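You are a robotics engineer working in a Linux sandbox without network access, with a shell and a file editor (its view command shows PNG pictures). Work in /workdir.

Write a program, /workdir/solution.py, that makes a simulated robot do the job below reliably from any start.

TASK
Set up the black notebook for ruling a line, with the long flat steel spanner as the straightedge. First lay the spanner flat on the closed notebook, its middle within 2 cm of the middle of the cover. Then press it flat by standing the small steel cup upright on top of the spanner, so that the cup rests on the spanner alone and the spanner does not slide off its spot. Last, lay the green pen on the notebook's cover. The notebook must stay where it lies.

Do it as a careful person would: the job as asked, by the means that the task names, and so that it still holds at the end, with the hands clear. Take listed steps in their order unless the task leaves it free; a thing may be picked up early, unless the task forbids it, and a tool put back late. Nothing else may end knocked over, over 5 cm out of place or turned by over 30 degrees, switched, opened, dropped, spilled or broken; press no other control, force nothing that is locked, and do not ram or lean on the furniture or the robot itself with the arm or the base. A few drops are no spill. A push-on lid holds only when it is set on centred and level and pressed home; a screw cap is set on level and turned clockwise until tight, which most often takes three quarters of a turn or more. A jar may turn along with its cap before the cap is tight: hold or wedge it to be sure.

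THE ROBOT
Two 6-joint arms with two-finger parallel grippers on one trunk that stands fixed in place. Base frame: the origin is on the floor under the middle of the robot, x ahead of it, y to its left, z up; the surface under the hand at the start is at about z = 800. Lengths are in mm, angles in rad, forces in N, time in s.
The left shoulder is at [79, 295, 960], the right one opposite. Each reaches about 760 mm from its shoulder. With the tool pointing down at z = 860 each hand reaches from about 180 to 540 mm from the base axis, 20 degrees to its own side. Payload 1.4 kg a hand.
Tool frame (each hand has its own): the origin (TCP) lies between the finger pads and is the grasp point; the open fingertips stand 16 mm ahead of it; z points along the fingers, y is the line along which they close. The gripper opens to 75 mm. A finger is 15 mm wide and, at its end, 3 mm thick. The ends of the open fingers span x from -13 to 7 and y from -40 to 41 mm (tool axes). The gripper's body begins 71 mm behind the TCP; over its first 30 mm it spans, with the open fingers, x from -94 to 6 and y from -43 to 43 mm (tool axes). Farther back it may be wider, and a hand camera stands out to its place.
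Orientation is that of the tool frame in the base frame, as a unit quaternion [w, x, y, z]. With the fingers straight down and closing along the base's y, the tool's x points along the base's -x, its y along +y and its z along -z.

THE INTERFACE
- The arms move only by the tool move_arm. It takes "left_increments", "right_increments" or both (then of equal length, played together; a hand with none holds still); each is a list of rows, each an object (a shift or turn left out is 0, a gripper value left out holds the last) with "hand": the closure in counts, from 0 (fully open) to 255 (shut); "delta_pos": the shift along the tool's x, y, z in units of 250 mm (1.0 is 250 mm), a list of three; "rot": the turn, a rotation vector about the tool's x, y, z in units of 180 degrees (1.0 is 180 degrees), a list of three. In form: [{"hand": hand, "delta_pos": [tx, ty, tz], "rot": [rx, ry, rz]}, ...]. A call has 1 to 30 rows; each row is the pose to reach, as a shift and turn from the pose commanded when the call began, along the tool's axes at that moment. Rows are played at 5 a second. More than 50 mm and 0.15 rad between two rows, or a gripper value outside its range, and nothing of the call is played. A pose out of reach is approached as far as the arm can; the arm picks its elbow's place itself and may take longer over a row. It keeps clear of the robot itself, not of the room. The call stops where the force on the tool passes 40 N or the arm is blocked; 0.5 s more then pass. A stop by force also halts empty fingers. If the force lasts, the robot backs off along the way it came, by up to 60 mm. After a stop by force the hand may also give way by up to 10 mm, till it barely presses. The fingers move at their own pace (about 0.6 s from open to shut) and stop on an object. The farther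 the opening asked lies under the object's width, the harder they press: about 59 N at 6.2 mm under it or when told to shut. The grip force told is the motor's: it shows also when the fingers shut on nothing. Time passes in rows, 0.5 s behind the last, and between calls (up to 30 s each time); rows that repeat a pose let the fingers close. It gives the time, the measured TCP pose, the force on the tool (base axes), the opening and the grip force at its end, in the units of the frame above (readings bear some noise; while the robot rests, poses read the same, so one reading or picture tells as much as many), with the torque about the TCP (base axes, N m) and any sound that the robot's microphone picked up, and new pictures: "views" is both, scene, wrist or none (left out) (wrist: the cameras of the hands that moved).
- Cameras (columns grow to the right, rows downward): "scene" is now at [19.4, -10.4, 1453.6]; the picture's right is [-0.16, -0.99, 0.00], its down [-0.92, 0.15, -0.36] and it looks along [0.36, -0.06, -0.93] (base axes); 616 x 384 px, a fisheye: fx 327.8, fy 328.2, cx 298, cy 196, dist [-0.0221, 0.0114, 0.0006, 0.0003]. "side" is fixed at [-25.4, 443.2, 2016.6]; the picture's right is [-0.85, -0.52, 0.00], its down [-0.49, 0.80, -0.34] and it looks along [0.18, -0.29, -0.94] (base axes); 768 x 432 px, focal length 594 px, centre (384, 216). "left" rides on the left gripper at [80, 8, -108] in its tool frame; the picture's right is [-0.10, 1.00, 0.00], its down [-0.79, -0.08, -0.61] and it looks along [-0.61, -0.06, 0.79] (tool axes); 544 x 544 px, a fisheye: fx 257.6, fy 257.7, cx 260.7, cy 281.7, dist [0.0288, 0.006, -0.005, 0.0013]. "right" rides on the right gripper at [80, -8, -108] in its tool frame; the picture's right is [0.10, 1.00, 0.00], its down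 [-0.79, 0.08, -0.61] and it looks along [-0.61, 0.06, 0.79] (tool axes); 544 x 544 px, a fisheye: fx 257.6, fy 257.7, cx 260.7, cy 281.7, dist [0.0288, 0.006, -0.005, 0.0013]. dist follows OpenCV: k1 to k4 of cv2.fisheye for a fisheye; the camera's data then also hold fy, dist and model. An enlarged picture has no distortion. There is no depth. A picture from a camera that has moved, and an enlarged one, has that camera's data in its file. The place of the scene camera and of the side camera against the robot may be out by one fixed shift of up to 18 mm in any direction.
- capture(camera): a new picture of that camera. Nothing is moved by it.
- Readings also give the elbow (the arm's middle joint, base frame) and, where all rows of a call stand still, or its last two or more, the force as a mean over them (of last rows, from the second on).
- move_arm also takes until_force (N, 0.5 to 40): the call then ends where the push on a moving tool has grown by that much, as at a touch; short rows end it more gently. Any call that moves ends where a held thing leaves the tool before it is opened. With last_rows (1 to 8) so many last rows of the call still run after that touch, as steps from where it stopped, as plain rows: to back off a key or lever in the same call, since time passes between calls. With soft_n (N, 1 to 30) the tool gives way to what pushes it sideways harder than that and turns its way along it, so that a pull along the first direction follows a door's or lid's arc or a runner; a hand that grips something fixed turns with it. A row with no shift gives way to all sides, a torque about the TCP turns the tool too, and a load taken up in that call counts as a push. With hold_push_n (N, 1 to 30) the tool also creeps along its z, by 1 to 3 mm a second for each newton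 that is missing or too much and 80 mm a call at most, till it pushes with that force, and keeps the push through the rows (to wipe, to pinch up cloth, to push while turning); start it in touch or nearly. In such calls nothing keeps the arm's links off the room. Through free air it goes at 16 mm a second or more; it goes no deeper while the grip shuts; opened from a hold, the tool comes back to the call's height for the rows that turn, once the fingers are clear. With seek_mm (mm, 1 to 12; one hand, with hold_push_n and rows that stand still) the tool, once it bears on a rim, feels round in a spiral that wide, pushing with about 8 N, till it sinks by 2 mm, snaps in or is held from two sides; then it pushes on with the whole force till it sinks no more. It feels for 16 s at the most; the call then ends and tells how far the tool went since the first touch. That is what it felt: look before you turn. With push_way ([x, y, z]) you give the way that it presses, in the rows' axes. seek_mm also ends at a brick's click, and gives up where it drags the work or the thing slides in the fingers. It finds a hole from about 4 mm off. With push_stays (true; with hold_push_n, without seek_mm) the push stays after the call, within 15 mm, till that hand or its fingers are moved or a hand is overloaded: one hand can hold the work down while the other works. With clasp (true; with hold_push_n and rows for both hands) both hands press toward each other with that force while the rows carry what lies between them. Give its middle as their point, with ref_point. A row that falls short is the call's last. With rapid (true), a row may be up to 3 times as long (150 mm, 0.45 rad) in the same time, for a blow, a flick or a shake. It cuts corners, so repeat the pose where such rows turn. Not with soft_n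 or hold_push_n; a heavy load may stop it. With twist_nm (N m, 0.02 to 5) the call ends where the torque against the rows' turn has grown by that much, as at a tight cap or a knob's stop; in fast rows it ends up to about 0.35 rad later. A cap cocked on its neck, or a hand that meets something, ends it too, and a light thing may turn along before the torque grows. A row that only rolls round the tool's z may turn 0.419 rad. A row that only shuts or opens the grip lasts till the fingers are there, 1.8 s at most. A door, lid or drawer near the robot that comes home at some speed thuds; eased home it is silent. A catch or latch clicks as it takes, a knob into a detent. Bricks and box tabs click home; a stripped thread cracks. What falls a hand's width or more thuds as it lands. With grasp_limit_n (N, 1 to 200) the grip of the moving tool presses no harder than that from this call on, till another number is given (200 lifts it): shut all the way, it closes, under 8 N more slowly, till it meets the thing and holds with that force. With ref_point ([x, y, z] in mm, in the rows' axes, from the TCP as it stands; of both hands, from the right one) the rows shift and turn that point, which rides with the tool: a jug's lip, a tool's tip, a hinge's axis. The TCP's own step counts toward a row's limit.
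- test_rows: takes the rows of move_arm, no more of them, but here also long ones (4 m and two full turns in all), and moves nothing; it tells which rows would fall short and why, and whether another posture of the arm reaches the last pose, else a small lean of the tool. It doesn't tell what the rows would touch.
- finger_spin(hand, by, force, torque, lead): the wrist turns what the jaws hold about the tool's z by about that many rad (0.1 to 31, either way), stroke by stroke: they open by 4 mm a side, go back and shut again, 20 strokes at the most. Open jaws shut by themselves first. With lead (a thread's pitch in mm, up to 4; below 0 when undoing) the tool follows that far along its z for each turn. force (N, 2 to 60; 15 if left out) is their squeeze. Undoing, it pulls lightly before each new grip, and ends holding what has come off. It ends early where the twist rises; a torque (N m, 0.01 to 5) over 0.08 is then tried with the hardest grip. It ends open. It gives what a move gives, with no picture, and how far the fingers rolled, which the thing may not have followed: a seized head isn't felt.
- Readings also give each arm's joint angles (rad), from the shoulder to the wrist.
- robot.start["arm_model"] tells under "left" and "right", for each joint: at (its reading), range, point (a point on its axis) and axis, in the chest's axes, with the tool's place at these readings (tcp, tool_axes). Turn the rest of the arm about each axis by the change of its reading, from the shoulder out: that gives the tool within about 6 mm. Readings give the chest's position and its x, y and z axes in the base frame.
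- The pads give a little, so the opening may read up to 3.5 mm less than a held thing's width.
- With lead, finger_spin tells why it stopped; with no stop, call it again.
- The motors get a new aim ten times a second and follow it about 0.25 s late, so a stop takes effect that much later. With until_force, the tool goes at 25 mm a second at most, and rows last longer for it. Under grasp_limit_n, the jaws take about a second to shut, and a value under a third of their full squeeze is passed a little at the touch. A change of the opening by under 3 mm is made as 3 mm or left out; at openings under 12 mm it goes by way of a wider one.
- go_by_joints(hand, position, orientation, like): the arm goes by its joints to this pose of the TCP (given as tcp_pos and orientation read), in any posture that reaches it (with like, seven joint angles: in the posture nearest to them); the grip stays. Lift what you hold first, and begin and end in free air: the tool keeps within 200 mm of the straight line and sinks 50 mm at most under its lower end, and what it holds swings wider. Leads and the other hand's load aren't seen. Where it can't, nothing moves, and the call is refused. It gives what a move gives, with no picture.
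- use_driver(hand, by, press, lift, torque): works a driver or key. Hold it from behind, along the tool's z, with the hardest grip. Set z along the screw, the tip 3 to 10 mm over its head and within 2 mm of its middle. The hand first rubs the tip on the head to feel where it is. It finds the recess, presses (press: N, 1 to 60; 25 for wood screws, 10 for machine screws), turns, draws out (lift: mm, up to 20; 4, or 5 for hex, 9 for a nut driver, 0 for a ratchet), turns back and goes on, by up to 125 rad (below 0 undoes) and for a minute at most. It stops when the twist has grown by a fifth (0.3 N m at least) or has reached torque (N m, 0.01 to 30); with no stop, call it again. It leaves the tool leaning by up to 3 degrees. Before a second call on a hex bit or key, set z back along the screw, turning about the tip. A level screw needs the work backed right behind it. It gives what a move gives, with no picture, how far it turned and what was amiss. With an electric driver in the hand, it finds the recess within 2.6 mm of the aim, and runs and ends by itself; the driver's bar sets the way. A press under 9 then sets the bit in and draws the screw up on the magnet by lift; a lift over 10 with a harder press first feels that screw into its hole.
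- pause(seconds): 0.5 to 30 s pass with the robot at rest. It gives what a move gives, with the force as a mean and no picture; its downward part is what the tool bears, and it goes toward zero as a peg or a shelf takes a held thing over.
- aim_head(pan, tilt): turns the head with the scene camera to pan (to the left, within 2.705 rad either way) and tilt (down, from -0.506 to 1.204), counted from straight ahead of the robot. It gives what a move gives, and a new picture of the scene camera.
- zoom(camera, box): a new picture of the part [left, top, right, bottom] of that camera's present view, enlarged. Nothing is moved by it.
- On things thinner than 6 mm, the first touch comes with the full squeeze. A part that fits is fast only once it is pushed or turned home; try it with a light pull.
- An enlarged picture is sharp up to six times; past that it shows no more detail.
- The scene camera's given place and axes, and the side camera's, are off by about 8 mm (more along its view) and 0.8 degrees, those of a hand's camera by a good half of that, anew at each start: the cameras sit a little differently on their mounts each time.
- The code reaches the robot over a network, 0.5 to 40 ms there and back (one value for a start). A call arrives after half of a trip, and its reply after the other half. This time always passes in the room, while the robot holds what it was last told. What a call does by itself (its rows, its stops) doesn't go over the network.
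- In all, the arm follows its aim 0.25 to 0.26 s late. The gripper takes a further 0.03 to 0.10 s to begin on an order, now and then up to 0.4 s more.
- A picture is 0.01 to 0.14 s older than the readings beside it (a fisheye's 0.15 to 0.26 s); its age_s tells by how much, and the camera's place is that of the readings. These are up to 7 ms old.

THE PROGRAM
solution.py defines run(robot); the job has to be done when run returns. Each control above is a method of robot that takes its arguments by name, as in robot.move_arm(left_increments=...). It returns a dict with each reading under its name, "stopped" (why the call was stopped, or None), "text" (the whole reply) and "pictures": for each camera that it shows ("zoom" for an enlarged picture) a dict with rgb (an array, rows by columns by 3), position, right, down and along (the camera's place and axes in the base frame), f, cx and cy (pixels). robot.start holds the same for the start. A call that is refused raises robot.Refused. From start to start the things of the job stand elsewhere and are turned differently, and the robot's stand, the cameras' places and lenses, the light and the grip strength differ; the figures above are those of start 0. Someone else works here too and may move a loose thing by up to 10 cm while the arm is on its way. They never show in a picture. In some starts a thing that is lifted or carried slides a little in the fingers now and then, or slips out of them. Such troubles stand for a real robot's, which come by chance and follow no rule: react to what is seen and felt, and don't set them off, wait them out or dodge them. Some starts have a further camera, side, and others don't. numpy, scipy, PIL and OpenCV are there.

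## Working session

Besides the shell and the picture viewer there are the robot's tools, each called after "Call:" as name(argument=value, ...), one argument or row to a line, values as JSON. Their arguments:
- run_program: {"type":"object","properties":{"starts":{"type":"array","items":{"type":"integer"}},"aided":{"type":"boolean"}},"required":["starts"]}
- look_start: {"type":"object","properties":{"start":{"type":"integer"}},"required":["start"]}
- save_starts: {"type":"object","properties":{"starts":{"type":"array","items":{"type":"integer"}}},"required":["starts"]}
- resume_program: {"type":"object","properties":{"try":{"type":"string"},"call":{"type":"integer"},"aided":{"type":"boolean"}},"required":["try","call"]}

Start 0 reads:
time: 0.0
left_tcp_pos: [329.1, 220.9, 996.5]
left_orientation: [0.003, -0.001, 1.0, 0.004]
left_wrist_force: [0.0, -0.1, 0.9]
left_wrist_torque: [0.01, -0.01, 0.0]
left_gripper_width: 75.0
left_finger_force: 0.0
left_joint angles: [0.251, 0.192, 0.0, 1.548, 1.396, 1.58, 0.253]
left_elbow: [128.0, 282.1, 1219.0]
right_tcp_pos: [256.7, -91.1, 996.7]
right_orientation: [0.0, -0.001, 1.0, 0.003]
right_wrist_force: [0.1, 0.2, -0.4]
right_wrist_torque: [0.0, -0.04, -0.01]
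right_gripper_width: 75.0
right_finger_force: 0.1
right_joint angles: [0.712, 0.175, 0.0, 1.569, 1.393, 1.566, 0.71]
right_elbow: [109.9, -256.9, 1220.0]
chest position: [0.1, 0.0, 959.9]
chest axes: [[1.0, 0.0, 0.0], [0.0, 1.0, 0.0], [0.0, 0.0, 1.0]]
head pan, tilt: [-0.157, 1.201]
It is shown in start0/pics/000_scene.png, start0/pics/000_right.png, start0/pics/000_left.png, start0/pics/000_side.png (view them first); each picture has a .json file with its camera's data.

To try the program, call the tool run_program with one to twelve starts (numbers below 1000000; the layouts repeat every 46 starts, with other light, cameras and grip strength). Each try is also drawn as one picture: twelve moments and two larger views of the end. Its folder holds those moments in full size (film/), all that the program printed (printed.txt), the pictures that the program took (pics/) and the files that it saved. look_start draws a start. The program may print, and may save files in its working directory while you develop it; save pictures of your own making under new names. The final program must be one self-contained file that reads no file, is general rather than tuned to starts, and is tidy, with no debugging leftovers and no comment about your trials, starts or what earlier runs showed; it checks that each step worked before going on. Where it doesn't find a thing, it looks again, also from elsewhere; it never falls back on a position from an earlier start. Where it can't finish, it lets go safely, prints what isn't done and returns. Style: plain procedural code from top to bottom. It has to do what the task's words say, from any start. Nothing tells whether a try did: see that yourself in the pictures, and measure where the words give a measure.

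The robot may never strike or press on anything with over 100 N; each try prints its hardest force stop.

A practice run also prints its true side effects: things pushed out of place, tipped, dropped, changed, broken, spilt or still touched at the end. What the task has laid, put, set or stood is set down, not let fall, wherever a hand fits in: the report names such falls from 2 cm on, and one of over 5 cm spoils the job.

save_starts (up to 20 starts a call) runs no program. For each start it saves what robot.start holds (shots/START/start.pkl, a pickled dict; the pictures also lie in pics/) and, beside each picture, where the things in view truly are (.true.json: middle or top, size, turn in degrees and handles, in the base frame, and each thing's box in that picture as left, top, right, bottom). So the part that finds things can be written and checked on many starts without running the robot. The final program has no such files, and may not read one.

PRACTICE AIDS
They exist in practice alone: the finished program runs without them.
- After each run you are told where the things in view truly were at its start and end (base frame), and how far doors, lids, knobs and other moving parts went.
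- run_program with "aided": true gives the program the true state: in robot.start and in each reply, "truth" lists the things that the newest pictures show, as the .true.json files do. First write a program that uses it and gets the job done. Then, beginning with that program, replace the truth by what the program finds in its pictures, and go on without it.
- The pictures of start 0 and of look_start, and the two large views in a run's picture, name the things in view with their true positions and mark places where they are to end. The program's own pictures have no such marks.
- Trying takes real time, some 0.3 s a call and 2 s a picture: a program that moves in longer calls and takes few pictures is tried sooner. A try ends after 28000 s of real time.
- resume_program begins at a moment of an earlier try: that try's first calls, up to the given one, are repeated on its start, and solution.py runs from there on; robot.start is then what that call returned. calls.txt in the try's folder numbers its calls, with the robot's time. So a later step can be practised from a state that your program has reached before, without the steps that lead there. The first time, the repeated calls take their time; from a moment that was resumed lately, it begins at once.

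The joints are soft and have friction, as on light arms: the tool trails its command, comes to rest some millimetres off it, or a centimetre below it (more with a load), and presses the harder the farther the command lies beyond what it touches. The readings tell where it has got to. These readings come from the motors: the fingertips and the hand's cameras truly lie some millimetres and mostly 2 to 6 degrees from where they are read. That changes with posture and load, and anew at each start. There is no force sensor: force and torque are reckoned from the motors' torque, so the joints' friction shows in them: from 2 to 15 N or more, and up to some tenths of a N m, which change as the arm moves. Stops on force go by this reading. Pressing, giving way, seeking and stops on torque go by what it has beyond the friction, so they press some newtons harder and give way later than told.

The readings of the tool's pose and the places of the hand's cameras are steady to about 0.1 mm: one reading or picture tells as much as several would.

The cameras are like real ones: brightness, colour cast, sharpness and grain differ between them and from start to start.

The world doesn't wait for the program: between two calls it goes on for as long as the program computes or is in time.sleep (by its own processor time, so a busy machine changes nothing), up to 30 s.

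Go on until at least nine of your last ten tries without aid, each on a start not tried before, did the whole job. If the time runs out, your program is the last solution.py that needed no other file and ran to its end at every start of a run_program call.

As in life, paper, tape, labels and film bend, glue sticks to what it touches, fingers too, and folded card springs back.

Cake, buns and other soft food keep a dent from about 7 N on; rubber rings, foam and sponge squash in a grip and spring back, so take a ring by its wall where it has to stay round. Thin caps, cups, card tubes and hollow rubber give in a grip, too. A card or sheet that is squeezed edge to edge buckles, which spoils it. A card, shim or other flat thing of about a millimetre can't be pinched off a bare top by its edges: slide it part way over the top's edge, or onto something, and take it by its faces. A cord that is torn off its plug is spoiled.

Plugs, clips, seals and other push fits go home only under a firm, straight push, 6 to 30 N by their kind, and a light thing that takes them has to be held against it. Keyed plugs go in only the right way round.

```bash
cd /workdir; ls -laR . | head -60; cat start0/pics/*.json; nproc; free -g; python3 -c "import cv2, scipy, numpy; print(cv2.__version__, scipy.__version__, numpy.__version__)"; python3 --version
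```

```text
.:
total 16
drwxr-xr-x  4 agent agent 4096 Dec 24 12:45 .
drwxr-xr-x 22 root  root  4096 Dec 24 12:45 ..
drwxr-xr-x  2 agent agent 4096 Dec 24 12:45 pics
drwxr-xr-x  3 agent agent 4096 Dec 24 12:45 start0

./pics:
total 8
drwxr-xr-x 2 agent agent 4096 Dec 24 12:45 .
drwxr-xr-x 4 agent agent 4096 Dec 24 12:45 ..

./start0:
total 12
drwxr-xr-x 3 agent agent 4096 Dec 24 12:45 .
drwxr-xr-x 4 agent agent 4096 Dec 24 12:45 ..
drwxr-xr-x 2 agent agent 4096 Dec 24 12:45 pics

./start0/pics:
total 1680
drwxr-xr-x 2 agent agent   4096 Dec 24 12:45 .
drwxr-xr-x 3 agent agent   4096 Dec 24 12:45 ..
-rw-r--r-- 1 agent agent    270 Jan  1  1970 000_left.json
-rw-r--r-- 1 agent agent 449107 Jan  1  1970 000_left.png
-rw-r--r-- 1 agent agent    269 Jan  1  1970 000_right.json
-rw-r--r-- 1 agent agent 386190 Jan  1  1970 000_right.png
-rw-r--r-- 1 agent agent    270 Jan  1  1970 000_scene.json
-rw-r--r-- 1 agent agent 372001 Jan  1  1970 000_scene.png
-rw-r--r-- 1 agent agent    194 Jan  1  1970 000_side.json
-rw-r--r-- 1 agent agent 482013 Jan  1  1970 000_side.png
{"position": [246.8, 227.5, 1103.0], "right": [0.0952, 0.9955, 0.0071], "down": [0.7828, -0.0792, 0.6172], "along": [0.615, -0.0533, -0.7868], "f": 257.6, "cx": 260.7, "cy": 281.7, "fy": 257.7, "dist": [0.0288, 0.006, -0.005, 0.0013], "model": "fisheye", "age_s": 0.215}{"position": [176.7, -99.3, 1104.2], "right": [-0.1004, 0.995, 0.0062], "down": [0.7869, 0.0756, 0.6125], "along": [0.6089, 0.0664, -0.7904], "f": 257.6, "cx": 260.7, "cy": 281.7, "fy": 257.7, "dist": [0.0288, 0.006, -0.005, 0.0013], "model": "fisheye", "age_s": 0.203}{"position": [19.4, -10.4, 1453.6], "right": [-0.1569, -0.9876, 0.0], "down": [-0.9205, 0.1462, -0.3624], "along": [0.3579, -0.0569, -0.932], "f": 327.8, "cx": 298.0, "cy": 196.0, "fy":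 328.2, "dist": [-0.0221, 0.0114, 0.0006, 0.0003], "model": "fisheye", "age_s": 0.19}{"position": [-25.4, 443.2, 2016.6], "right": [-0.8541, -0.52, 0.0], "down": [-0.4883, 0.802, -0.3441], "along": [0.1789, -0.2939, -0.9389], "f": 593.5, "cx": 384.0, "cy": 216.0, "age_s": 0.099}2
               total        used        free      shared  buff/cache   available
Mem:               3           0           3           0           0           3
Swap:              0           0           0
4.12.0 1.16.1 2.3.5
Python 3.13.15
```

View /workdir/start0/pics/000_scene.png

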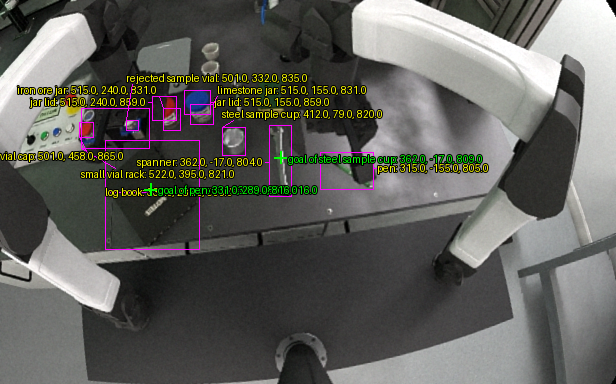

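View /workdir/start0/pics/000_right.png

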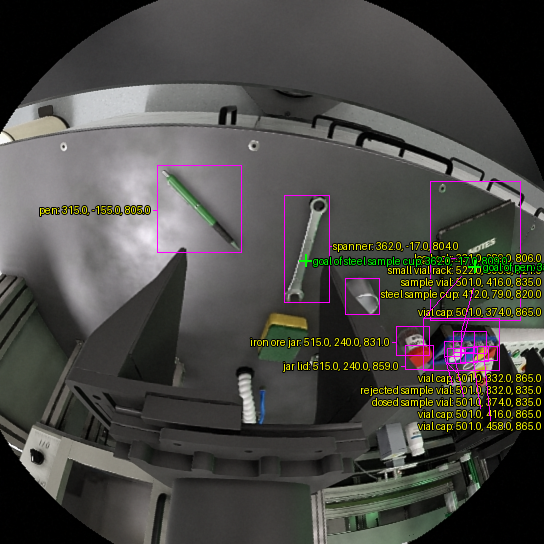

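View /workdir/start0/pics/000_left.png

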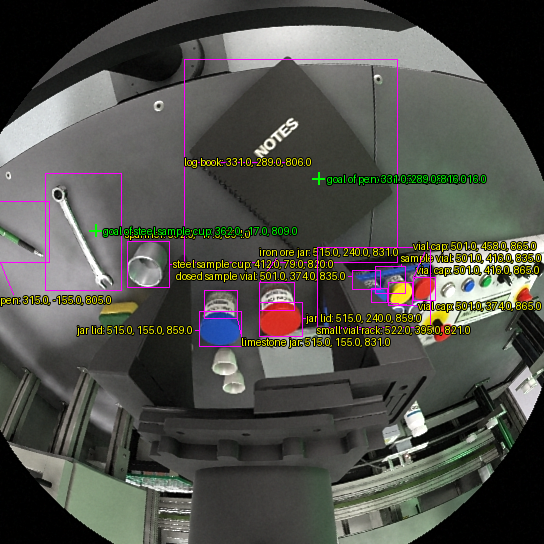

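View /workdir/start0/pics/000_side.png

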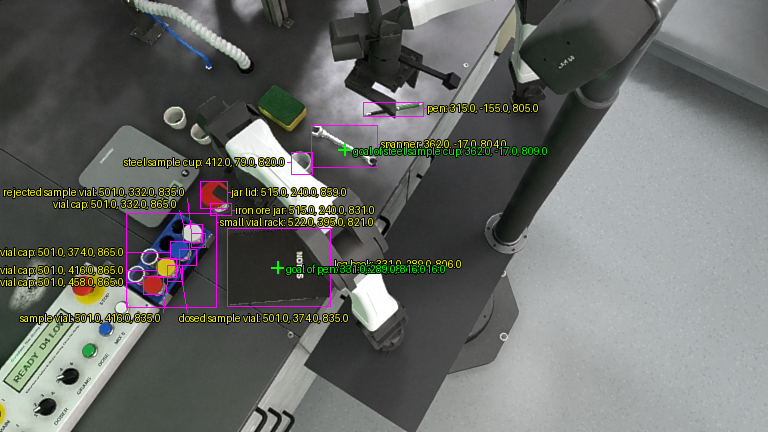

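Call:
save_starts(
  starts=[0,1,2,3,4,5,6,7,8,9,10,11,12,13,14,15,16,17,18,19],
)

```text
shots/0: start.pkl, pics/000_scene.true.json, pics/000_right.true.json, pics/000_left.true.json, pics/000_side.true.json
shots/1: start.pkl, pics/000_scene.true.json, pics/000_right.true.json, pics/000_left.true.json, pics/000_side.true.json
shots/2: start.pkl, pics/000_scene.true.json, pics/000_right.true.json, pics/000_left.true.json, pics/000_side.true.json
shots/3: start.pkl, pics/000_scene.true.json, pics/000_right.true.json, pics/000_left.true.json, pics/000_side.true.json
shots/4: start.pkl, pics/000_scene.true.json, pics/000_right.true.json, pics/000_left.true.json, pics/000_side.true.json
shots/5: start.pkl, pics/000_scene.true.json, pics/000_right.true.json, pics/000_left.true.json, pics/000_side.true.json
shots/6: start.pkl, pics/000_scene.true.json, pics/000_right.true.json, pics/000_left.true.json, pics/000_side.true.json
shots/7: start.pkl, pics/000_scene.true.json, pics/000_right.true.json, pics/000_left.true.json, pics/000_side.true.json
shots/8: start.pkl, pics/000_scene.true.json, pics/000_right.true.json, pics/000_left.true.json, pics/000_side.true.json
shots/9: start.pkl, pics/000_scene.true.json, pics/000_right.true.json, pics/000_left.true.json, pics/000_side.true.json
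shots/10: start.pkl, pics/000_scene.true.json, pics/000_right.true.json, pics/000_left.true.json, pics/000_side.true.json
shots/11: start.pkl, pics/000_scene.true.json, pics/000_right.true.json, pics/000_left.true.json, pics/000_side.true.json
shots/12: start.pkl, pics/000_scene.true.json, pics/000_right.true.json, pics/000_left.true.json, pics/000_side.true.json
shots/13: start.pkl, pics/000_scene.true.json, pics/000_right.true.json, pics/000_left.true.json, pics/000_side.true.json
shots/14: start.pkl, pics/000_scene.true.json, pics/000_right.true.json, pics/000_left.true.json, pics/000_side.true.json
shots/15: start.pkl, pics/000_scene.true.json, pics/000_right.true.json, pics/000_left.true.json, pics/000_side.true.json
shots/16: start.pkl, pics/000_scene.true.json, pics/000_right.true.json, pics/000_left.true.json, pics/000_side.true.json
shots/17: start.pkl, pics/000_scene.true.json, pics/000_right.true.json, pics/000_left.true.json, pics/000_side.true.json
shots/18: start.pkl, pics/000_scene.true.json, pics/000_right.true.json, pics/000_left.true.json, pics/000_side.true.json
shots/19: start.pkl, pics/000_scene.true.json, pics/000_right.true.json, pics/000_left.true.json, pics/000_side.true.json
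```

```bash
cd /workdir; ls shots/0 shots/0/pics; cat shots/0/pics/000_scene.true.json; echo; python3 -c "
import pickle
d=pickle.load(open('shots/0/start.pkl','rb'))
for k,v in d.items():
    if k=='pictures':
        for c,p in v.items(): print(c,{a:(b if a!='rgb' else b.shape) for a,b in p.items()})
    else: print(k,':',v)
"
```

```text
shots/0:
pics
start.pkl

shots/0/pics:
000_left.json
000_left.png
000_left.true.json
000_right.json
000_right.png
000_right.true.json
000_scene.json
000_scene.png
000_scene.true.json
000_side.json
000_side.png
000_side.true.json
{"time_s": 0.0, "things": [{"name": "spanner", "centre": [362.0, -17.0, 804.0], "size": [174.0, 30.0, 9.0], "yaw": 0.0, "tilt": 1, "foot_top_z": [798.0, 809.0], "handles": [[363.0, -18.0, 804.0]], "box": [269, 125, 291, 196]}, {"name": "log book", "centre": [331.0, 289.0, 806.0], "size": [155.0, 210.0, 13.0], "yaw": 126.0, "tilt": 0, "foot_top_z": [800.0, 813.0], "box": [105, 140, 199, 249]}, {"name": "steel sample cup", "centre": [412.0, 79.0, 820.0], "size": [48.0, 47.0, 40.0], "yaw": -29.0, "tilt": 0, "foot_top_z": [800.0, 840.0], "box": [222, 127, 245, 155]}, {"name": "pen", "centre": [315.0, -155.0, 805.0], "size": [142.0, 12.0, 10.0], "yaw": 44.0, "tilt": 0, "foot_top_z": [800.0, 810.0], "box": [320, 152, 373, 189]}, {"name": "jar lid", "centre": [515.0, 240.0, 859.0], "size": [56.0, 56.0, 13.0], "yaw": -90.0, "tilt": 0, "foot_top_z": [852.0, 865.0], "box": [152, 96, 176, 120]}, {"name": "jar lid", "centre": [515.0, 155.0, 859.0], "size": [56.0, 56.0, 13.0], "yaw": -90.0, "tilt": 0, "foot_top_z": [852.0, 865.0], "box": [184, 90, 210, 114]}, {"name": "vial cap", "centre": [501.0, 332.0, 865.0], "size": [37.0, 36.0, 8.0], "yaw": -90.0, "tilt": 0, "foot_top_z": [861.0, 869.0]}, {"name": "iron ore jar", "centre":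 [515.0, 240.0, 831.0], "size": [50.0, 48.0, 62.0], "yaw": -90.0, "tilt": 0, "foot_top_z": [800.0, 862.0], "box": [163, 108, 180, 130]}, {"name": "rejected sample vial", "centre": [501.0, 332.0, 835.0], "size": [32.0, 31.0, 62.0], "yaw": -90.0, "tilt": 0, "foot_top_z": [804.0, 866.0], "box": [126, 120, 138, 130]}, {"name": "limestone jar", "centre": [515.0, 155.0, 831.0], "size": [50.0, 48.0, 62.0], "yaw": -90.0, "tilt": 0, "foot_top_z": [800.0, 862.0], "box": [190, 104, 213, 124]}, {"name": "vial cap", "centre": [501.0, 374.0, 865.0], "size": [37.0, 36.0, 8.0], "yaw": -90.0, "tilt": 0, "foot_top_z": [861.0, 869.0]}, {"name": "dosed sample vial", "centre": [501.0, 374.0, 835.0], "size": [32.0, 31.0, 62.0], "yaw": -90.0, "tilt": 0, "foot_top_z": [804.0, 866.0]}, {"name": "vial cap", "centre": [501.0, 416.0, 865.0], "size": [37.0, 36.0, 8.0], "yaw": -90.0, "tilt": 0, "foot_top_z": [861.0, 869.0]}, {"name": "sample vial", "centre": [501.0, 416.0, 835.0], "size": [32.0, 31.0, 62.0], "yaw": -90.0, "tilt": 0, "foot_top_z": [804.0, 866.0]}, {"name": "small vial rack", "centre": [522.0, 395.0, 821.0], "size": [174.0, 86.0, 43.0], "yaw": -90.0, "tilt": 0, "foot_top_z": [800.0, 843.0], "box": [81, 108, 149, 148]}, {"name": "vial cap", "centre": [501.0, 458.0, 865.0], "size": [37.0, 36.0, 8.0], "yaw": -90.0, "tilt": 0, "foot_top_z": [861.0, 869.0], "box": [79, 122, 93, 137]}]}
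stopped : None
text : time: 0.0
left_tcp_pos: [329.1, 220.9, 996.5]
left_orientation: [0.003, -0.001, 1.0, 0.004]
left_wrist_force: [0.0, -0.1, 0.9]
left_wrist_torque: [0.01, -0.01, 0.0]
left_gripper_width: 75.0
left_finger_force: 0.0
left_joint angles: [0.251, 0.192, 0.0, 1.548, 1.396, 1.58, 0.253]
left_elbow: [128.0, 282.1, 1219.0]
right_tcp_pos: [256.7, -91.1, 996.7]
right_orientation: [0.0, -0.001, 1.0, 0.003]
right_wrist_force: [0.1, 0.2, -0.4]
right_wrist_torque: [0.0, -0.04, -0.01]
right_gripper_width: 75.0
right_finger_force: 0.1
right_joint angles: [0.712, 0.175, 0.0, 1.569, 1.393, 1.566, 0.71]
right_elbow: [109.9, -256.9, 1220.0]
chest position: [0.1, 0.0, 959.9]
chest axes: [[1.0, 0.0, 0.0], [0.0, 1.0, 0.0], [0.0, 0.0, 1.0]]
head pan, tilt: [-0.157, 1.201]
time : 0.0
left_tcp_pos : [329.1, 220.9, 996.5]
left_orientation : [0.003, -0.001, 1.0, 0.004]
left_wrist_force : [0.0, -0.1, 0.9]
left_wrist_torque : [0.01, -0.01, 0.0]
left_gripper_width : 75.0
left_finger_force : 0.0
left_joint angles : [0.251, 0.192, 0.0, 1.548, 1.396, 1.58, 0.253]
left_elbow : [128.0, 282.1, 1219.0]
right_tcp_pos : [256.7, -91.1, 996.7]
right_orientation : [0.0, -0.001, 1.0, 0.003]
right_wrist_force : [0.1, 0.2, -0.4]
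right_wrist_torque : [0.0, -0.04, -0.01]
right_gripper_width : 75.0
right_finger_force : 0.1
right_joint angles : [0.712, 0.175, 0.0, 1.569, 1.393, 1.566, 0.71]
right_elbow : [109.9, -256.9, 1220.0]
chest position : [0.1, 0.0, 959.9]
chest axes : [[1.0, 0.0, 0.0], [0.0, 1.0, 0.0], [0.0, 0.0, 1.0]]
head pan, tilt : [-0.157, 1.201]
scene {'position': array([  19.4,  -10.4, 1453.6]), 'right': array([-0.1569, -0.9876,  0.    ]), 'down': array([-0.9205,  0.1462, -0.3624]), 'along': array([ 0.3579, -0.0569, -0.932 ]), 'f': 327.8, 'cx': 298.0, 'cy': 196.0, 'fy': 328.2, 'dist': array([-0.0221,  0.0114,  0.0006,  0.0003]), 'model': 'fisheye', 'age_s': 0.19, 'rgb': (384, 616, 3)}
right {'position': array([ 176.7,  -99.3, 1104.2]), 'right': array([-0.1004,  0.995 ,  0.0062]), 'down': array([0.7869, 0.0756, 0.6125]), 'along': array([ 0.6089,  0.0664, -0.7904]), 'f': 257.6, 'cx': 260.7, 'cy': 281.7, 'fy': 257.7, 'dist': array([ 0.0288,  0.006 , -0.005 ,  0.0013]), 'model': 'fisheye', 'age_s': 0.203, 'rgb': (544, 544, 3)}
left {'position': array([ 246.8,  227.5, 1103. ]), 'right': array([0.0952, 0.9955, 0.0071]), 'down': array([ 0.7828, -0.0792,  0.6172]), 'along': array([ 0.615 , -0.0533, -0.7868]), 'f': 257.6, 'cx': 260.7, 'cy': 281.7, 'fy': 257.7, 'dist': array([ 0.0288,  0.006 , -0.005 ,  0.0013]), 'model': 'fisheye', 'age_s': 0.215, 'rgb': (544, 544, 3)}
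side {'position': array([ -25.4,  443.2, 2016.6]), 'right': array([-0.8541, -0.52  ,  0.    ]), 'down': array([-0.4883,  0.802 , -0.3441]), 'along': array([ 0.1789, -0.2939, -0.9389]), 'f': 593.5, 'cx': 384.0, 'cy': 216.0, 'age_s': 0.099, 'rgb': (432, 768, 3)}
arm_model : {'left': {'at': [0.25185, 0.19111, 0.0, 1.54881, 1.39696, 1.58022, 0.2536], 'range': [[-2.58309, 3.01942], [-1.53589, 2.05949], [0.0, 0.0], [0.03491, 3.05433], [-1.53589, 1.53589], [0.03491, 3.10669], [-2.05949, 2.05949]], 'point': [[60.0, 300.0, -40.9], [79.4, 295.0, 0.0], [79.4, 295.0, 0.0], [127.9, 282.5, 259.2], [371.6, 219.8, 277.1], [410.2, 209.9, 203.3], [372.2, 220.0, 167.8]], 'axis': [[0.0, 0.0, -1.0], [0.2492, 0.9685, 0.0], [0.0, 0.0, 0.0], [0.2492, 0.9685, 0.0], [0.2492, 0.9685, 0.0], [0.9684, -0.2492, 0.0047], [-0.0069, -0.008, 0.9999]], 'slides': [False, False, False, False, False, False, False], 'tcp': [329.1, 221.0, 36.5], 'tool_axes': [[-1.0, -0.0018, -0.007], [-0.0018, 1.0, 0.008], [0.0069, 0.008, -0.9999]]}, 'right': {'at': [0.71209, 0.17506, 0.0, 1.56818, 1.3933, 1.56521, 0.70965], 'range': [[-2.58309, 3.01942], [-1.53589, 2.05949], [0.0, 0.0], [0.03491, 3.05433], [-1.53589, 1.53589], [0.03491, 3.10669], [-2.05949, 2.05949]], 'point': [[60.0, -300.0, -40.9], [75.1, -286.9, 0.0], [75.1, -286.9, 0.0], [109.9, -256.9, 260.0], [300.4, -92.4, 277.0], [330.6, -66.4, 203.2], [300.7, -91.9, 167.7]], 'axis': [[0.0, 0.0, 1.0], [-0.6535, 0.757, 0.0], [0.0, 0.0, 0.0], [-0.6535, 0.757, 0.0], [-0.6535, 0.757, 0.0], [-0.7569, -0.6535, -0.005], [0.0001, 0.0075, -1.0]], 'slides': [False, False, False, False, False, False, False], 'tcp': [256.7, -91.0, 36.7], 'tool_axes': [[-1.0, -0.0025, -0.0001], [-0.0025, 1.0, 0.0075], [0.0001, 0.0075, -1.0]]}}
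```

Call:
save_starts(
  starts=[20,21,22,23,24,25,26,27,28,29,30,31,32,33,34,35,36,37,38,39],
)

```text
shots/20: start.pkl, pics/000_scene.true.json, pics/000_right.true.json, pics/000_left.true.json, pics/000_side.true.json
shots/21: start.pkl, pics/000_scene.true.json, pics/000_right.true.json, pics/000_left.true.json, pics/000_side.true.json
shots/22: start.pkl, pics/000_scene.true.json, pics/000_right.true.json, pics/000_left.true.json, pics/000_side.true.json
shots/23: start.pkl, pics/000_scene.true.json, pics/000_right.true.json, pics/000_left.true.json, pics/000_side.true.json
shots/24: start.pkl, pics/000_scene.true.json, pics/000_right.true.json, pics/000_left.true.json, pics/000_side.true.json
shots/25: start.pkl, pics/000_scene.true.json, pics/000_right.true.json, pics/000_left.true.json, pics/000_side.true.json
shots/26: start.pkl, pics/000_scene.true.json, pics/000_right.true.json, pics/000_left.true.json, pics/000_side.true.json
shots/27: start.pkl, pics/000_scene.true.json, pics/000_right.true.json, pics/000_left.true.json, pics/000_side.true.json
shots/28: start.pkl, pics/000_scene.true.json, pics/000_right.true.json, pics/000_left.true.json, pics/000_side.true.json
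shots/29: start.pkl, pics/000_scene.true.json, pics/000_right.true.json, pics/000_left.true.json, pics/000_side.true.json
shots/30: start.pkl, pics/000_scene.true.json, pics/000_right.true.json, pics/000_left.true.json, pics/000_side.true.json
shots/31: start.pkl, pics/000_scene.true.json, pics/000_right.true.json, pics/000_left.true.json, pics/000_side.true.json
shots/32: start.pkl, pics/000_scene.true.json, pics/000_right.true.json, pics/000_left.true.json, pics/000_side.true.json
shots/33: start.pkl, pics/000_scene.true.json, pics/000_right.true.json, pics/000_left.true.json, pics/000_side.true.json
shots/34: start.pkl, pics/000_scene.true.json, pics/000_right.true.json, pics/000_left.true.json, pics/000_side.true.json
shots/35: start.pkl, pics/000_scene.true.json, pics/000_right.true.json, pics/000_left.true.json, pics/000_side.true.json
shots/36: start.pkl, pics/000_scene.true.json, pics/000_right.true.json, pics/000_left.true.json, pics/000_side.true.json
shots/37: start.pkl, pics/000_scene.true.json, pics/000_right.true.json, pics/000_left.true.json, pics/000_side.true.json
shots/38: start.pkl, pics/000_scene.true.json, pics/000_right.true.json, pics/000_left.true.json, pics/000_side.true.json
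shots/39: start.pkl, pics/000_scene.true.json, pics/000_right.true.json, pics/000_left.true.json, pics/000_side.true.json
```

Call:
save_starts(
  starts=[40,41,42,43,44,45,46,47,48,49,50,51,52,53,54,55,56,57,58,59],
)

```text
shots/40: start.pkl, pics/000_scene.true.json, pics/000_right.true.json, pics/000_left.true.json, pics/000_side.true.json
shots/41: start.pkl, pics/000_scene.true.json, pics/000_right.true.json, pics/000_left.true.json, pics/000_side.true.json
shots/42: start.pkl, pics/000_scene.true.json, pics/000_right.true.json, pics/000_left.true.json, pics/000_side.true.json
shots/43: start.pkl, pics/000_scene.true.json, pics/000_right.true.json, pics/000_left.true.json, pics/000_side.true.json
shots/44: start.pkl, pics/000_scene.true.json, pics/000_right.true.json, pics/000_left.true.json, pics/000_side.true.json
shots/45: start.pkl, pics/000_scene.true.json, pics/000_right.true.json, pics/000_left.true.json, pics/000_side.true.json
shots/46: start.pkl, pics/000_scene.true.json, pics/000_right.true.json, pics/000_left.true.json, pics/000_side.true.json
shots/47: start.pkl, pics/000_scene.true.json, pics/000_right.true.json, pics/000_left.true.json, pics/000_side.true.json
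shots/48: start.pkl, pics/000_scene.true.json, pics/000_right.true.json, pics/000_left.true.json, pics/000_side.true.json
shots/49: start.pkl, pics/000_scene.true.json, pics/000_right.true.json, pics/000_left.true.json, pics/000_side.true.json
shots/50: start.pkl, pics/000_scene.true.json, pics/000_right.true.json, pics/000_left.true.json, pics/000_side.true.json
shots/51: start.pkl, pics/000_scene.true.json, pics/000_right.true.json, pics/000_left.true.json, pics/000_side.true.json
shots/52: start.pkl, pics/000_scene.true.json, pics/000_right.true.json, pics/000_left.true.json, pics/000_side.true.json
shots/53: start.pkl, pics/000_scene.true.json, pics/000_right.true.json, pics/000_left.true.json, pics/000_side.true.json
shots/54: start.pkl, pics/000_scene.true.json, pics/000_right.true.json, pics/000_left.true.json, pics/000_side.true.json
shots/55: start.pkl, pics/000_scene.true.json, pics/000_right.true.json, pics/000_left.true.json, pics/000_side.true.json
shots/56: start.pkl, pics/000_scene.true.json, pics/000_right.true.json, pics/000_left.true.json, pics/000_side.true.json
shots/57: start.pkl, pics/000_scene.true.json, pics/000_right.true.json, pics/000_left.true.json, pics/000_side.true.json
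shots/58: start.pkl, pics/000_scene.true.json, pics/000_right.true.json, pics/000_left.true.json, pics/000_side.true.json
shots/59: start.pkl, pics/000_scene.true.json, pics/000_right.true.json, pics/000_left.true.json, pics/000_side.true.json
```

```bash
cd /workdir; mkdir -p dev; cat > dev/common.py <<'E'
import pickle, json, glob, os, numpy as np
def load(s):
    d=pickle.load(open(f'/workdir/shots/{s}/start.pkl','rb'))
    T={}
    allt=[]
    for f in glob.glob(f'/workdir/shots/{s}/pics/*.true.json'):
        for t in json.load(open(f))['things']:
            key=(t['name'],tuple(t['centre']))
            if key not in [ (a['name'],tuple(a['centre'])) for a in allt]: allt.append(t)
            T.setdefault(t['name'],t)
    return d,T,allt
E
cat > dev/list.py <<'E'
from common import *
for s in range(60):
    d,T,a=load(s)
    def f(n):
        t=T.get(n)
        return '%s %s y%d'%(np.array(t['centre'],int),np.array(t['size'],int),t['yaw']) if t else 'None'
    print(s,'S',f('spanner'),'B',f('log book'),'C',f('steel sample cup'),'P',f('pen'),list(d['pictures']).count('side'))
names=set()
for s in range(60):
    d,T,a=load(s); names|=set(T)
    print(s,d['left_tcp_pos'],d['right_tcp_pos'],d['chest position'],d['head pan, tilt'],d['pictures']['scene']['position'],d['pictures']['scene']['f'],d['pictures']['left']['f'],d['pictures']['left']['rgb'].shape)
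print(names)
E
cd dev; python3 list.py
```

```text
0 S [362 -17 804] [174  30   9] y0 B [331 289 806] [155 210  13] y126 C [412  79 820] [48 47 40] y-29 P [ 315 -155  805] [142  12  10] y44 1
1 S [ 345 -176  804] [174  30   9] y0 B [436 125 806] [155 210  13] y-30 C [441 -68 820] [48 47 40] y23 P [ 420 -348  805] [142  12  10] y-87 1
2 S [ 377 -160  804] [174  30   9] y0 B [342  -7 806] [155 210  13] y-171 C [479 -70 820] [48 47 40] y-90 P [ 389 -247  805] [142  12  10] y-147 1
3 S [ 385 -115  804] [174  30   9] y0 B [419 134 806] [155 210  13] y-161 C [456 -54 820] [48 47 40] y-66 P [ 413 -215  805] [142  12  10] y-170 1
4 S [373 -84 804] [174  30   9] y0 B [384 228 806] [155 210  13] y-12 C [463  52 820] [48 47 40] y-120 P [ 459 -238  805] [142  12  10] y112 1
5 S [358 -31 804] [174  30   9] y0 B [332 253 806] [155 210  13] y10 C [427  25 820] [48 47 40] y2 P [ 342 -202  805] [142  12  10] y144 1
6 S [295 -57 804] [174  30   9] y0 B [351 192 806] [155 210  13] y-55 C [423   1 820] [48 47 40] y-18 P [ 352 -246  805] [142  12  10] y169 1
7 S [ 348 -137  804] [174  30   9] y0 B [328 290 806] [155 210  13] y-98 C [389  76 820] [48 47 40] y-82 P [ 356 -273  805] [142  12  10] y11 1
8 S [ 425 -134  804] [174  30   9] y0 B [399 276 806] [155 210  13] y137 C [481 -30 820] [48 47 40] y40 P [ 487 -296  805] [142  12  10] y-149 1
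9 S [399 -95 804] [174  30   9] y0 B [432 148 806] [155 210  13] y-112 C [548 -11 820] [48 47 40] y-63 P [ 556 -266  805] [142  12  10] y-62 1
10 S [ 435 -213  804] [174  30   9] y0 B [334 143 806] [155 210  13] y-105 C [457 -24 820] [48 47 40] y162 P [ 402 -348  805] [142  12  10] y101 1
11 S [359 -23 804] [174  30   9] y0 B [345 292 806] [155 210  13] y-166 C [429 108 820] [48 47 40] y141 P [ 309 -153  805] [142  12  10] y110 1
12 S [ 390 -162  804] [174  30   9] y0 B [425 211 806] [155 210  13] y-22 C [529 -91 820] [48 47 40] y-109 P [ 427 -358  805] [142  12  10] y-45 1
13 S [386 -46 804] [174  30   9] y0 B [381 230 806] [155 210  13] y144 C [478  48 820] [48 47 40] y48 P [ 506 -118  805] [142  12  10] y-25 1
14 S [299 -50 804] [174  30   9] y0 B [297 251 806] [155 210  13] y85 C [381  26 820] [48 47 40] y-43 P [ 460 -228  805] [142  12  10] y-71 1
15 S [ 396 -102  804] [174  30   9] y0 B [359 243 806] [155 210  13] y158 C [524  -3 820] [48 47 40] y-123 P [ 439 -239  805] [142  12  10] y-12 1
16 S [319 -42 804] [174  30   9] y0 B [327 188 806] [155 210  13] y168 C [385  29 820] [48 47 40] y-97 P [ 467 -205  805] [142  12  10] y-161 1
17 S [358 -98 804] [174  30   9] y0 B [399 307 806] [155 210  13] y15 C [516  20 820] [48 47 40] y-104 P [ 484 -184  805] [142  12  10] y-97 1
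18 S [329 -96 804] [174  30   9] y0 B [351 211 806] [155 210  13] y-135 C [507 -75 820] [48 47 40] y160 P [ 337 -271  805] [142  12  10] y113 1
19 S [360 -30 804] [174  30   9] y0 B [439 241 806] [155 210  13] y-159 C [509  46 820] [48 47 40] y-43 P [ 505 -115  805] [142  12  10] y-5 1
20 S [330 -96 804] [174  30   9] y0 B [345 250 806] [155 210  13] y-100 C [489 -49 820] [48 47 40] y-9 P [ 449 -315  805] [142  12  10] y130 1
21 S [491 -42 804] [174  30   9] y0 B [483 293 806] [155 210  13] y-105 C [513  70 820] [48 47 40] y-46 P [ 525 -294  805] [142  12  10] y-39 1
22 S [435 -79 804] [174  30   9] y0 B [359 232 806] [155 210  13] y166 C [508 -10 820] [48 47 40] y-121 P [ 399 -177  805] [142  12  10] y143 1
23 S [354 -63 804] [174  30   9] y0 B [411 156 806] [155 210  13] y54 C [517 -20 820] [48 47 40] y-90 P [ 338 -187  805] [142  12  10] y-50 1
24 S [274 -73 803] [174  30   9] y0 B [349 195 806] [155 210  13] y-156 C [417 -27 820] [48 47 40] y120 P [ 348 -328  805] [142  12  10] y-54 1
25 S [344 -51 804] [174  30   9] y0 B [376 307 806] [155 210  13] y-165 C [426  31 820] [48 47 40] y93 P [ 480 -252  805] [142  12  10] y101 1
26 S [283 -60 804] [174  30   9] y0 B [332 259 806] [155 210  13] y-8 C [436  35 820] [48 47 40] y172 P [ 394 -255  805] [142  12  10] y108 1
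27 S [ 360 -135  804] [174  30   9] y0 B [365 243 806] [155 210  13] y58 C [454 -36 820] [48 47 40] y123 P [ 384 -274  805] [142  12  10] y92 1
28 S [ 496 -173  804] [174  30   9] y0 B [540 113 806] [155 210  13] y9 C [539 -82 820] [48 47 40] y-61 P [ 547 -363  805] [142  12  10] y-140 1
29 S [381 -87 804] [174  30   9] y0 B [412 255 806] [155 210  13] y53 C [486 -15 820] [48 47 40] y57 P [ 372 -248  805] [142  12  10] y-110 1
30 S [343 -30 804] [174  30   9] y0 B [349 238 806] [155 210  13] y86 C [435  87 820] [48 47 40] y-150 P [ 335 -276  805] [142  12  10] y153 1
31 S [284 -63 804] [174  30   9] y0 B [365 188 806] [155 210  13] y114 C [456  -2 820] [48 47 40] y67 P [ 395 -272  805] [142  12  10] y74 1
32 S [464 -74 804] [174  30   9] y0 B [466 145 806] [155 210  13] y-25 C [561 -20 820] [48 47 40] y-90 P [ 383 -234  805] [142  12  10] y116 1
33 S [ 377 -129  804] [174  30   9] y0 B [353 145 806] [155 210  13] y-126 C [423 -42 820] [48 47 40] y161 P [ 456 -258  805] [142  12  10] y160 1
34 S [345 -91 804] [174  30   9] y0 B [430 195 806] [155 210  13] y92 C [439  -9 820] [48 47 40] y96 P [ 524 -266  805] [142  12  10] y46 1
35 S [376 -75 804] [174  30   9] y0 B [351 196 806] [155 210  13] y-151 C [440  -1 820] [48 47 40] y-127 P [ 336 -177  805] [142  12  10] y47 1
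36 S [382 -92 804] [174  30   9] y0 B [343 178 806] [155 210  13] y-29 C [431 -38 820] [48 47 40] y89 P [ 375 -263  805] [142  12  10] y28 1
37 S [429 -79 804] [174  30   9] y0 B [424 122 806] [155 210  13] y75 C [553 -21 820] [48 47 40] y170 P [ 508 -296  805] [142  12  10] y45 1
38 S [413 -67 804] [174  30   9] y0 B [403 229 806] [155 210  13] y-34 C [549  22 820] [48 47 40] y78 P [ 456 -186  805] [142  12  10] y66 1
39 S [520 -94 804] [174  30   9] y0 B [465 179 806] [155 210  13] y92 C [553  14 820] [48 47 40] y-146 P [ 492 -248  805] [142  12  10] y107 1
40 S [ 285 -165  804] [174  30   9] y0 B [302 188 806] [155 210  13] y-71 C [373   2 820] [48 47 40] y87 P [ 305 -264  805] [142  12  10] y-99 1
41 S [351 -30 804] [174  30   9] y0 B [381 231 806] [155 210  13] y-11 C [430  73 820] [48 47 40] y-96 P [ 446 -166  805] [142  12  10] y115 1
42 S [367 -95 804] [174  30   9] y0 B [375 139 806] [155 210  13] y19 C [436 -35 820] [48 47 40] y71 P [ 512 -209  805] [142  12  10] y-5 1
43 S [ 326 -177  804] [174  30   9] y0 B [413 192 806] [155 210  13] y-123 C [463 -34 820] [48 47 40] y-53 P [ 503 -289  805] [142  12  10] y-163 1
44 S [ 513 -135  804] [174  30   9] y0 B [489 195 806] [155 210  13] y162 C [570 -17 820] [48 47 40] y-101 P [ 467 -257  805] [142  12  10] y150 1
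45 S [394 -44 804] [174  30   9] y0 B [347 127 806] [155 210  13] y179 C [516  47 820] [48 47 40] y118 P [ 332 -133  805] [142  12  10] y167 1
46 S [362 -17 804] [174  30   9] y0 B [331 289 806] [155 210  13] y126 C [412  79 820] [48 47 40] y-29 P [ 315 -155  805] [142  12  10] y44 1
47 S [ 345 -176  804] [174  30   9] y0 B [436 125 806] [155 210  13] y-30 C [441 -68 820] [48 47 40] y23 P [ 420 -348  805] [142  12  10] y-88 1
48 S [ 377 -160  804] [174  30   9] y0 B [342  -7 806] [155 210  13] y-171 C [479 -70 820] [48 47 40] y-90 P [ 389 -247  805] [142  12  10] y-147 1
49 S [ 385 -115  804] [174  30   9] y0 B [419 134 806] [155 210  13] y-161 C [456 -54 820] [48 47 40] y-66 P [ 413 -215  805] [142  12  10] y-170 1
50 S [373 -84 804] [174  30   9] y0 B [384 228 806] [155 210  13] y-12 C [463  52 820] [48 47 40] y-120 P [ 459 -238  805] [142  12  10] y112 1
51 S [358 -31 804] [174  30   9] y0 B [332 253 806] [155 210  13] y10 C [427  25 820] [48 47 40] y2 P [ 342 -202  805] [142  12  10] y144 1
52 S [295 -57 804] [174  30   9] y0 B [351 192 806] [155 210  13] y-55 C [423   1 820] [48 47 40] y-18 P [ 352 -246  805] [142  12  10] y169 1
53 S [ 348 -137  804] [174  30   9] y0 B [328 290 806] [155 210  13] y-98 C [389  76 820] [48 47 40] y-82 P [ 356 -273  805] [142  12  10] y11 1
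54 S [ 425 -134  804] [174  30   9] y0 B [399 276 806] [155 210  13] y137 C [481 -30 820] [48 47 40] y40 P [ 487 -296  805] [142  12  10] y-149 1
55 S [399 -95 804] [174  30   9] y0 B [432 148 806] [155 210  13] y-112 C [548 -11 820] [48 47 40] y-63 P [ 556 -266  805] [142  12  10] y-62 1
56 S [ 435 -213  804] [174  30   9] y0 B [334 143 806] [155 210  13] y-105 C [457 -24 820] [48 47 40] y162 P [ 402 -348  805] [142  12  10] y101 1
57 S [359 -23 804] [174  30   9] y0 B [345 292 806] [155 210  13] y-166 C [429 108 820] [48 47 40] y141 P [ 309 -153  805] [142  12  10] y110 1
58 S [ 390 -162  804] [174  30   9] y0 B [425 211 806] [155 210  13] y-22 C [529 -91 820] [48 47 40] y-109 P [ 427 -358  805] [142  12  10] y-45 1
59 S [386 -46 804] [174  30   9] y0 B [381 230 806] [155 210  13] y144 C [478  48 820] [48 47 40] y48 P [ 506 -118  805] [142  12  10] y-25 1
0 [329.1, 220.9, 996.5] [256.7, -91.1, 996.7] [0.1, 0.0, 959.9] [-0.157, 1.201] [  19.4  -10.4 1453.6] 327.8 257.6 (544, 544, 3)
1 [271.7, 34.7, 997.6] [281.4, -275.5, 995.8] [-0.0, -0.0, 960.0] [-0.25, 1.201] [  18.2  -16.3 1453.6] 327.8 257.6 (544, 544, 3)
2 [271.5, 31.7, 997.1] [317.4, -233.2, 996.4] [0.1, 0.0, 960.1] [0.024, 1.18] [  22.3    1.7 1455. ] 327.8 257.6 (544, 544, 3)
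3 [270.9, 37.4, 997.3] [332.6, -212.3, 996.6] [0.1, 0.0, 960.0] [0.038, 0.686] [  61.4    4.  1499.3] 327.8 257.6 (544, 544, 3)
4 [264.2, 72.2, 997.0] [250.5, -473.0, 1016.3] [0.1, 0.1, 959.9] [0.421, 0.873] [  41.1   38.8 1480.3] 327.8 257.6 (544, 544, 3)
5 [308.8, 125.3, 997.3] [294.0, -156.2, 1030.7] [-0.1, -0.1, 960.0] [0.375, 0.86] [  43.4   35.3 1481.4] 327.8 257.6 (544, 544, 3)
6 [264.6, 61.1, 997.3] [305.8, -135.4, 996.6] [0.2, -0.0, 960.0] [0.19, 1.201] [  19.1   12.5 1453.6] 327.8 257.6 (544, 544, 3)
7 [307.9, 122.4, 996.5] [305.1, -133.3, 996.5] [0.2, 0.1, 960.0] [0.246, 1.201] [  18.3   16.2 1453.7] 327.8 257.6 (544, 544, 3)
8 [260.1, 84.6, 996.2] [284.1, -174.9, 996.2] [0.1, -0.0, 959.9] [-0.024, 1.201] [  20.2   -1.6 1453.6] 327.8 257.6 (544, 544, 3)
9 [269.3, 47.5, 997.3] [279.0, -183.9, 1026.2] [0.0, 0.3, 960.3] [0.417, 1.201] [  14.6   26.7 1453.6] 327.8 257.6 (544, 544, 3)
10 [273.2, 19.2, 997.5] [319.5, -296.2, 1028.4] [0.0, 0.2, 959.9] [-0.506, 0.974] [  30.3  -42.4 1471.1] 327.8 257.6 (544, 544, 3)
11 [348.0, 238.5, 997.0] [256.7, -89.5, 1020.0] [-0.0, -0.1, 960.0] [0.609, 1.201] [   8.3   37.9 1453.6] 327.8 257.6 (544, 544, 3)
12 [271.4, 18.9, 997.5] [306.7, -246.5, 996.4] [0.0, 0.1, 960.0] [0.021, 0.656] [  63.1    2.3 1502.5] 327.8 257.6 (544, 544, 3)
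13 [297.2, 148.8, 1027.5] [299.1, -146.5, 997.3] [-0.1, 0.0, 960.0] [0.017, 0.869] [  49.5    1.6 1480.6] 327.8 257.6 (544, 544, 3)
14 [306.7, 129.4, 997.2] [303.5, -145.7, 1026.5] [0.1, 0.1, 960.0] [0.511, 0.819] [  40.6   48.5 1485.7] 327.8 257.6 (544, 544, 3)
15 [265.6, 58.1, 1017.2] [297.1, -149.4, 996.3] [0.0, 0.1, 960.0] [-0.089, 1.201] [  20.    -5.8 1453.6] 327.8 257.6 (544, 544, 3)
16 [309.9, 124.7, 996.3] [283.2, -172.7, 996.3] [0.0, 0.0, 960.2] [-0.035, 1.201] [  20.2   -2.4 1453.6] 327.8 257.6 (544, 544, 3)
17 [302.2, 138.4, 996.6] [306.2, -130.4, 996.9] [-0.0, 0.0, 960.1] [-0.225, 1.037] [  33.7  -18.3 1465.7] 327.8 257.6 (544, 544, 3)
18 [262.0, 71.7, 996.9] [291.5, -160.3, 996.5] [0.2, -0.0, 960.1] [0.054, 0.939] [  44.     4.8 1474.2] 327.8 257.6 (544, 544, 3)
19 [289.9, 162.2, 996.7] [269.9, -450.9, 994.1] [-0.1, 0.0, 960.1] [0.18, 1.131] [  25.8   13.1 1458.4] 327.8 257.6 (544, 544, 3)
20 [270.2, 43.2, 997.3] [287.3, -169.4, 996.1] [0.0, 0.1, 959.9] [-0.052, 1.183] [  21.8   -3.5 1454.7] 327.8 257.6 (544, 544, 3)
21 [257.7, 86.0, 997.4] [301.7, -140.4, 996.9] [0.0, -0.1, 960.1] [0.384, 0.848] [  44.1   36.3 1482.7] 327.8 257.6 (544, 544, 3)
22 [253.8, 96.5, 1028.2] [311.5, -118.4, 997.1] [-0.0, 0.2, 959.9] [-0.274, 1.201] [  17.7  -17.9 1453.6] 327.8 257.6 (544, 544, 3)
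23 [305.6, 136.4, 997.0] [288.7, -164.2, 996.3] [-0.0, 0.1, 959.9] [0.175, 1.201] [  19.2   11.6 1453.6] 327.8 257.6 (544, 544, 3)
24 [266.7, 62.4, 997.0] [326.2, -221.3, 996.5] [0.2, -0.1, 959.8] [-0.335, 1.201] [  16.6  -21.8 1453.6] 327.8 257.6 (544, 544, 3)
25 [296.3, 156.0, 996.1] [259.3, -463.2, 995.0] [-0.1, 0.1, 960.1] [0.054, 1.138] [  26.3    3.9 1457.9] 327.8 257.6 (544, 544, 3)
26 [298.8, 146.1, 1023.5] [292.4, -158.7, 995.9] [0.1, -0.1, 960.1] [-0.033, 0.78] [  55.8   -3.4 1489.4] 327.8 257.6 (544, 544, 3)
27 [268.8, 55.0, 997.1] [318.1, -233.1, 996.8] [-0.1, 0.1, 960.0] [-0.031, 0.822] [  52.9   -3.1 1485.2] 327.8 257.6 (544, 544, 3)
28 [272.1, 30.7, 997.4] [309.2, -246.1, 996.8] [0.1, 0.0, 960.0] [0.175, 0.794] [  53.4   17.4 1488. ] 327.8 257.6 (544, 544, 3)
29 [261.9, 79.0, 1025.0] [292.5, -158.0, 996.4] [0.0, 0.0, 960.1] [0.012, 1.201] [2.0200e+01 7.0000e-01 1.4536e+03] 327.8 257.6 (544, 544, 3)
30 [260.1, 86.9, 996.5] [308.2, -129.6, 996.9] [0.0, -0.1, 960.1] [0.056, 1.056] [  34.     4.5 1464.2] 327.8 257.6 (544, 544, 3)
31 [265.0, 71.2, 996.7] [327.9, -219.2, 996.7] [-0.1, 0.0, 959.8] [0.051, 1.201] [  20.1    3.4 1453.7] 327.8 257.6 (544, 544, 3)
32 [258.5, 88.6, 996.4] [300.0, -143.2, 996.8] [0.0, 0.1, 960.0] [-0.363, 1.11] [  24.2  -26.7 1460. ] 327.8 257.6 (544, 544, 3)
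33 [261.6, 74.6, 996.8] [283.0, -176.5, 996.2] [0.0, -0.0, 960.1] [-0.066, 0.799] [  54.3   -6.7 1487.5] 327.8 257.6 (544, 544, 3)
34 [267.9, 49.5, 997.6] [298.9, -146.2, 996.5] [-0.0, -0.1, 959.9] [0.236, 1.201] [  18.4   15.4 1453.7] 327.8 257.6 (544, 544, 3)
35 [257.1, 88.0, 996.6] [303.9, -130.5, 996.3] [-0.1, -0.0, 960.0] [0.632, 1.082] [  16.8   45.9 1462.1] 327.8 257.6 (544, 544, 3)
36 [257.8, 93.7, 996.5] [288.6, -167.3, 996.3] [-0.0, -0.0, 959.8] [0.103, 1.201] [  19.8    6.8 1453.7] 327.8 257.6 (544, 544, 3)
37 [270.0, 46.0, 996.7] [298.8, -148.9, 997.0] [0.2, 0.0, 960.1] [0.052, 1.047] [  34.8    4.2 1465. ] 327.8 257.6 (544, 544, 3)
38 [262.1, 79.3, 996.6] [300.8, -151.8, 1000.0] [0.0, -0.1, 960.0] [0.588, 0.777] [  38.8   56.7 1489.7] 327.8 257.6 (544, 544, 3)
39 [312.5, 117.7, 998.1] [283.6, -175.0, 1026.6] [-0.2, 0.1, 960.0] [0.044, 0.592] [  66.2    4.8 1509.5] 327.8 257.6 (544, 544, 3)
40 [266.2, 65.1, 1018.0] [324.3, -224.4, 996.8] [0.1, 0.0, 960.2] [-0.476, 1.201] [  12.8  -30.4 1453.6] 327.8 257.6 (544, 544, 3)
41 [313.1, 112.2, 997.2] [300.9, -143.9, 996.6] [-0.0, 0.1, 960.0] [-0.185, 0.738] [  56.6  -19.1 1493.7] 327.8 257.6 (544, 544, 3)
42 [269.1, 51.2, 997.4] [290.8, -161.0, 996.6] [-0.2, 0.1, 960.1] [0.272, 1.162] [  21.4   18.9 1456.2] 327.8 257.6 (544, 544, 3)
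43 [271.1, 18.5, 998.1] [329.2, -216.8, 996.5] [0.1, 0.0, 959.9] [0.049, 1.201] [  20.1    3.3 1453.7] 327.8 257.6 (544, 544, 3)
44 [314.4, 111.5, 997.2] [328.0, -218.6, 996.4] [-0.0, -0.1, 960.0] [0.271, 1.171] [  20.6   18.5 1455.6] 327.8 257.6 (544, 544, 3)
45 [259.3, 81.2, 996.8] [296.6, -151.0, 996.0] [-0.0, 0.1, 960.0] [0.197, 1.201] [  19.    12.9 1453.6] 327.8 257.6 (544, 544, 3)
46 [327.6, 222.3, 996.0] [261.2, -81.4, 996.5] [0.1, -0.2, 960.0] [0.531, 1.201] [  11.2   33.5 1453.7] 327.8 257.6 (544, 544, 3)
47 [268.8, 51.9, 997.3] [275.9, -281.0, 1029.6] [-0.1, 0.0, 960.0] [-0.356, 1.201] [  16.1  -23.1 1453.6] 327.8 257.6 (544, 544, 3)
48 [271.8, 30.2, 997.4] [297.8, -293.6, 996.1] [-0.0, 0.1, 960.0] [-0.7, 1.201] [   4.7  -42.6 1453.7] 327.8 257.6 (544, 544, 3)
49 [266.3, 64.6, 997.1] [279.6, -181.6, 1034.2] [-0.1, -0.2, 960.0] [0.005, 1.112] [2.9000e+01 4.0000e-01 1.4599e+03] 327.8 257.6 (544, 544, 3)
50 [261.8, 74.0, 997.1] [285.5, -173.9, 1024.8] [0.1, 0.1, 960.0] [0.117, 0.853] [  50.1   11.2 1482.2] 327.8 257.6 (544, 544, 3)
51 [301.9, 140.9, 997.3] [304.0, -135.7, 996.6] [0.0, -0.1, 960.0] [0.41, 0.819] [  45.    39.5 1485.6] 327.8 257.6 (544, 544, 3)
52 [306.9, 132.1, 996.6] [284.0, -175.5, 996.5] [0.1, -0.1, 960.0] [0.009, 1.201] [2.0200e+01 5.0000e-01 1.4536e+03] 327.8 257.6 (544, 544, 3)
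53 [263.0, 62.8, 999.0] [304.2, -145.1, 999.7] [-0.1, -0.1, 960.1] [0.52, 0.974] [  29.8   43.4 1471.1] 327.8 257.6 (544, 544, 3)
54 [260.7, 84.4, 996.2] [237.3, -489.4, 999.1] [0.1, 0.0, 960.1] [0.19, 0.85] [  49.2   18.3 1482.4] 327.8 257.6 (544, 544, 3)
55 [266.8, 60.5, 996.9] [294.2, -156.7, 996.2] [-0.0, -0.0, 960.0] [0.445, 0.922] [  36.7   39.3 1475.8] 327.8 257.6 (544, 544, 3)
56 [273.9, 12.5, 996.8] [321.2, -227.7, 996.5] [-0.1, 0.1, 959.9] [-0.487, 1.201] [  12.5  -31.  1453.6] 327.8 257.6 (544, 544, 3)
57 [288.8, 170.1, 996.6] [278.6, -439.9, 992.5] [0.1, 0.2, 959.9] [-0.082, 0.953] [  42.8   -7.2 1472.9] 327.8 257.6 (544, 544, 3)
58 [271.9, 31.5, 997.4] [326.0, -278.4, 1024.0] [-0.1, 0.1, 960.1] [0.159, 1.201] [  19.4   10.5 1453.6] 327.8 257.6 (544, 544, 3)
59 [295.5, 156.3, 1018.3] [305.7, -131.2, 997.1] [0.1, -0.0, 960.0] [-0.232, 1.201] [  18.5  -15.3 1453.7] 327.8 257.6 (544, 544, 3)
{'iron ore jar', 'dosed sample vial', 'pen', 'cup drawer', 'small vial rack', 'oven switch', 'oven door', 'rejected sample vial', 'jar lid', 'log book', 'spanner', 'sample vial', 'bench scale tare button', 'vial cap', 'steel sample cup', 'sponge', 'sample spoon', 'limestone jar'}
```

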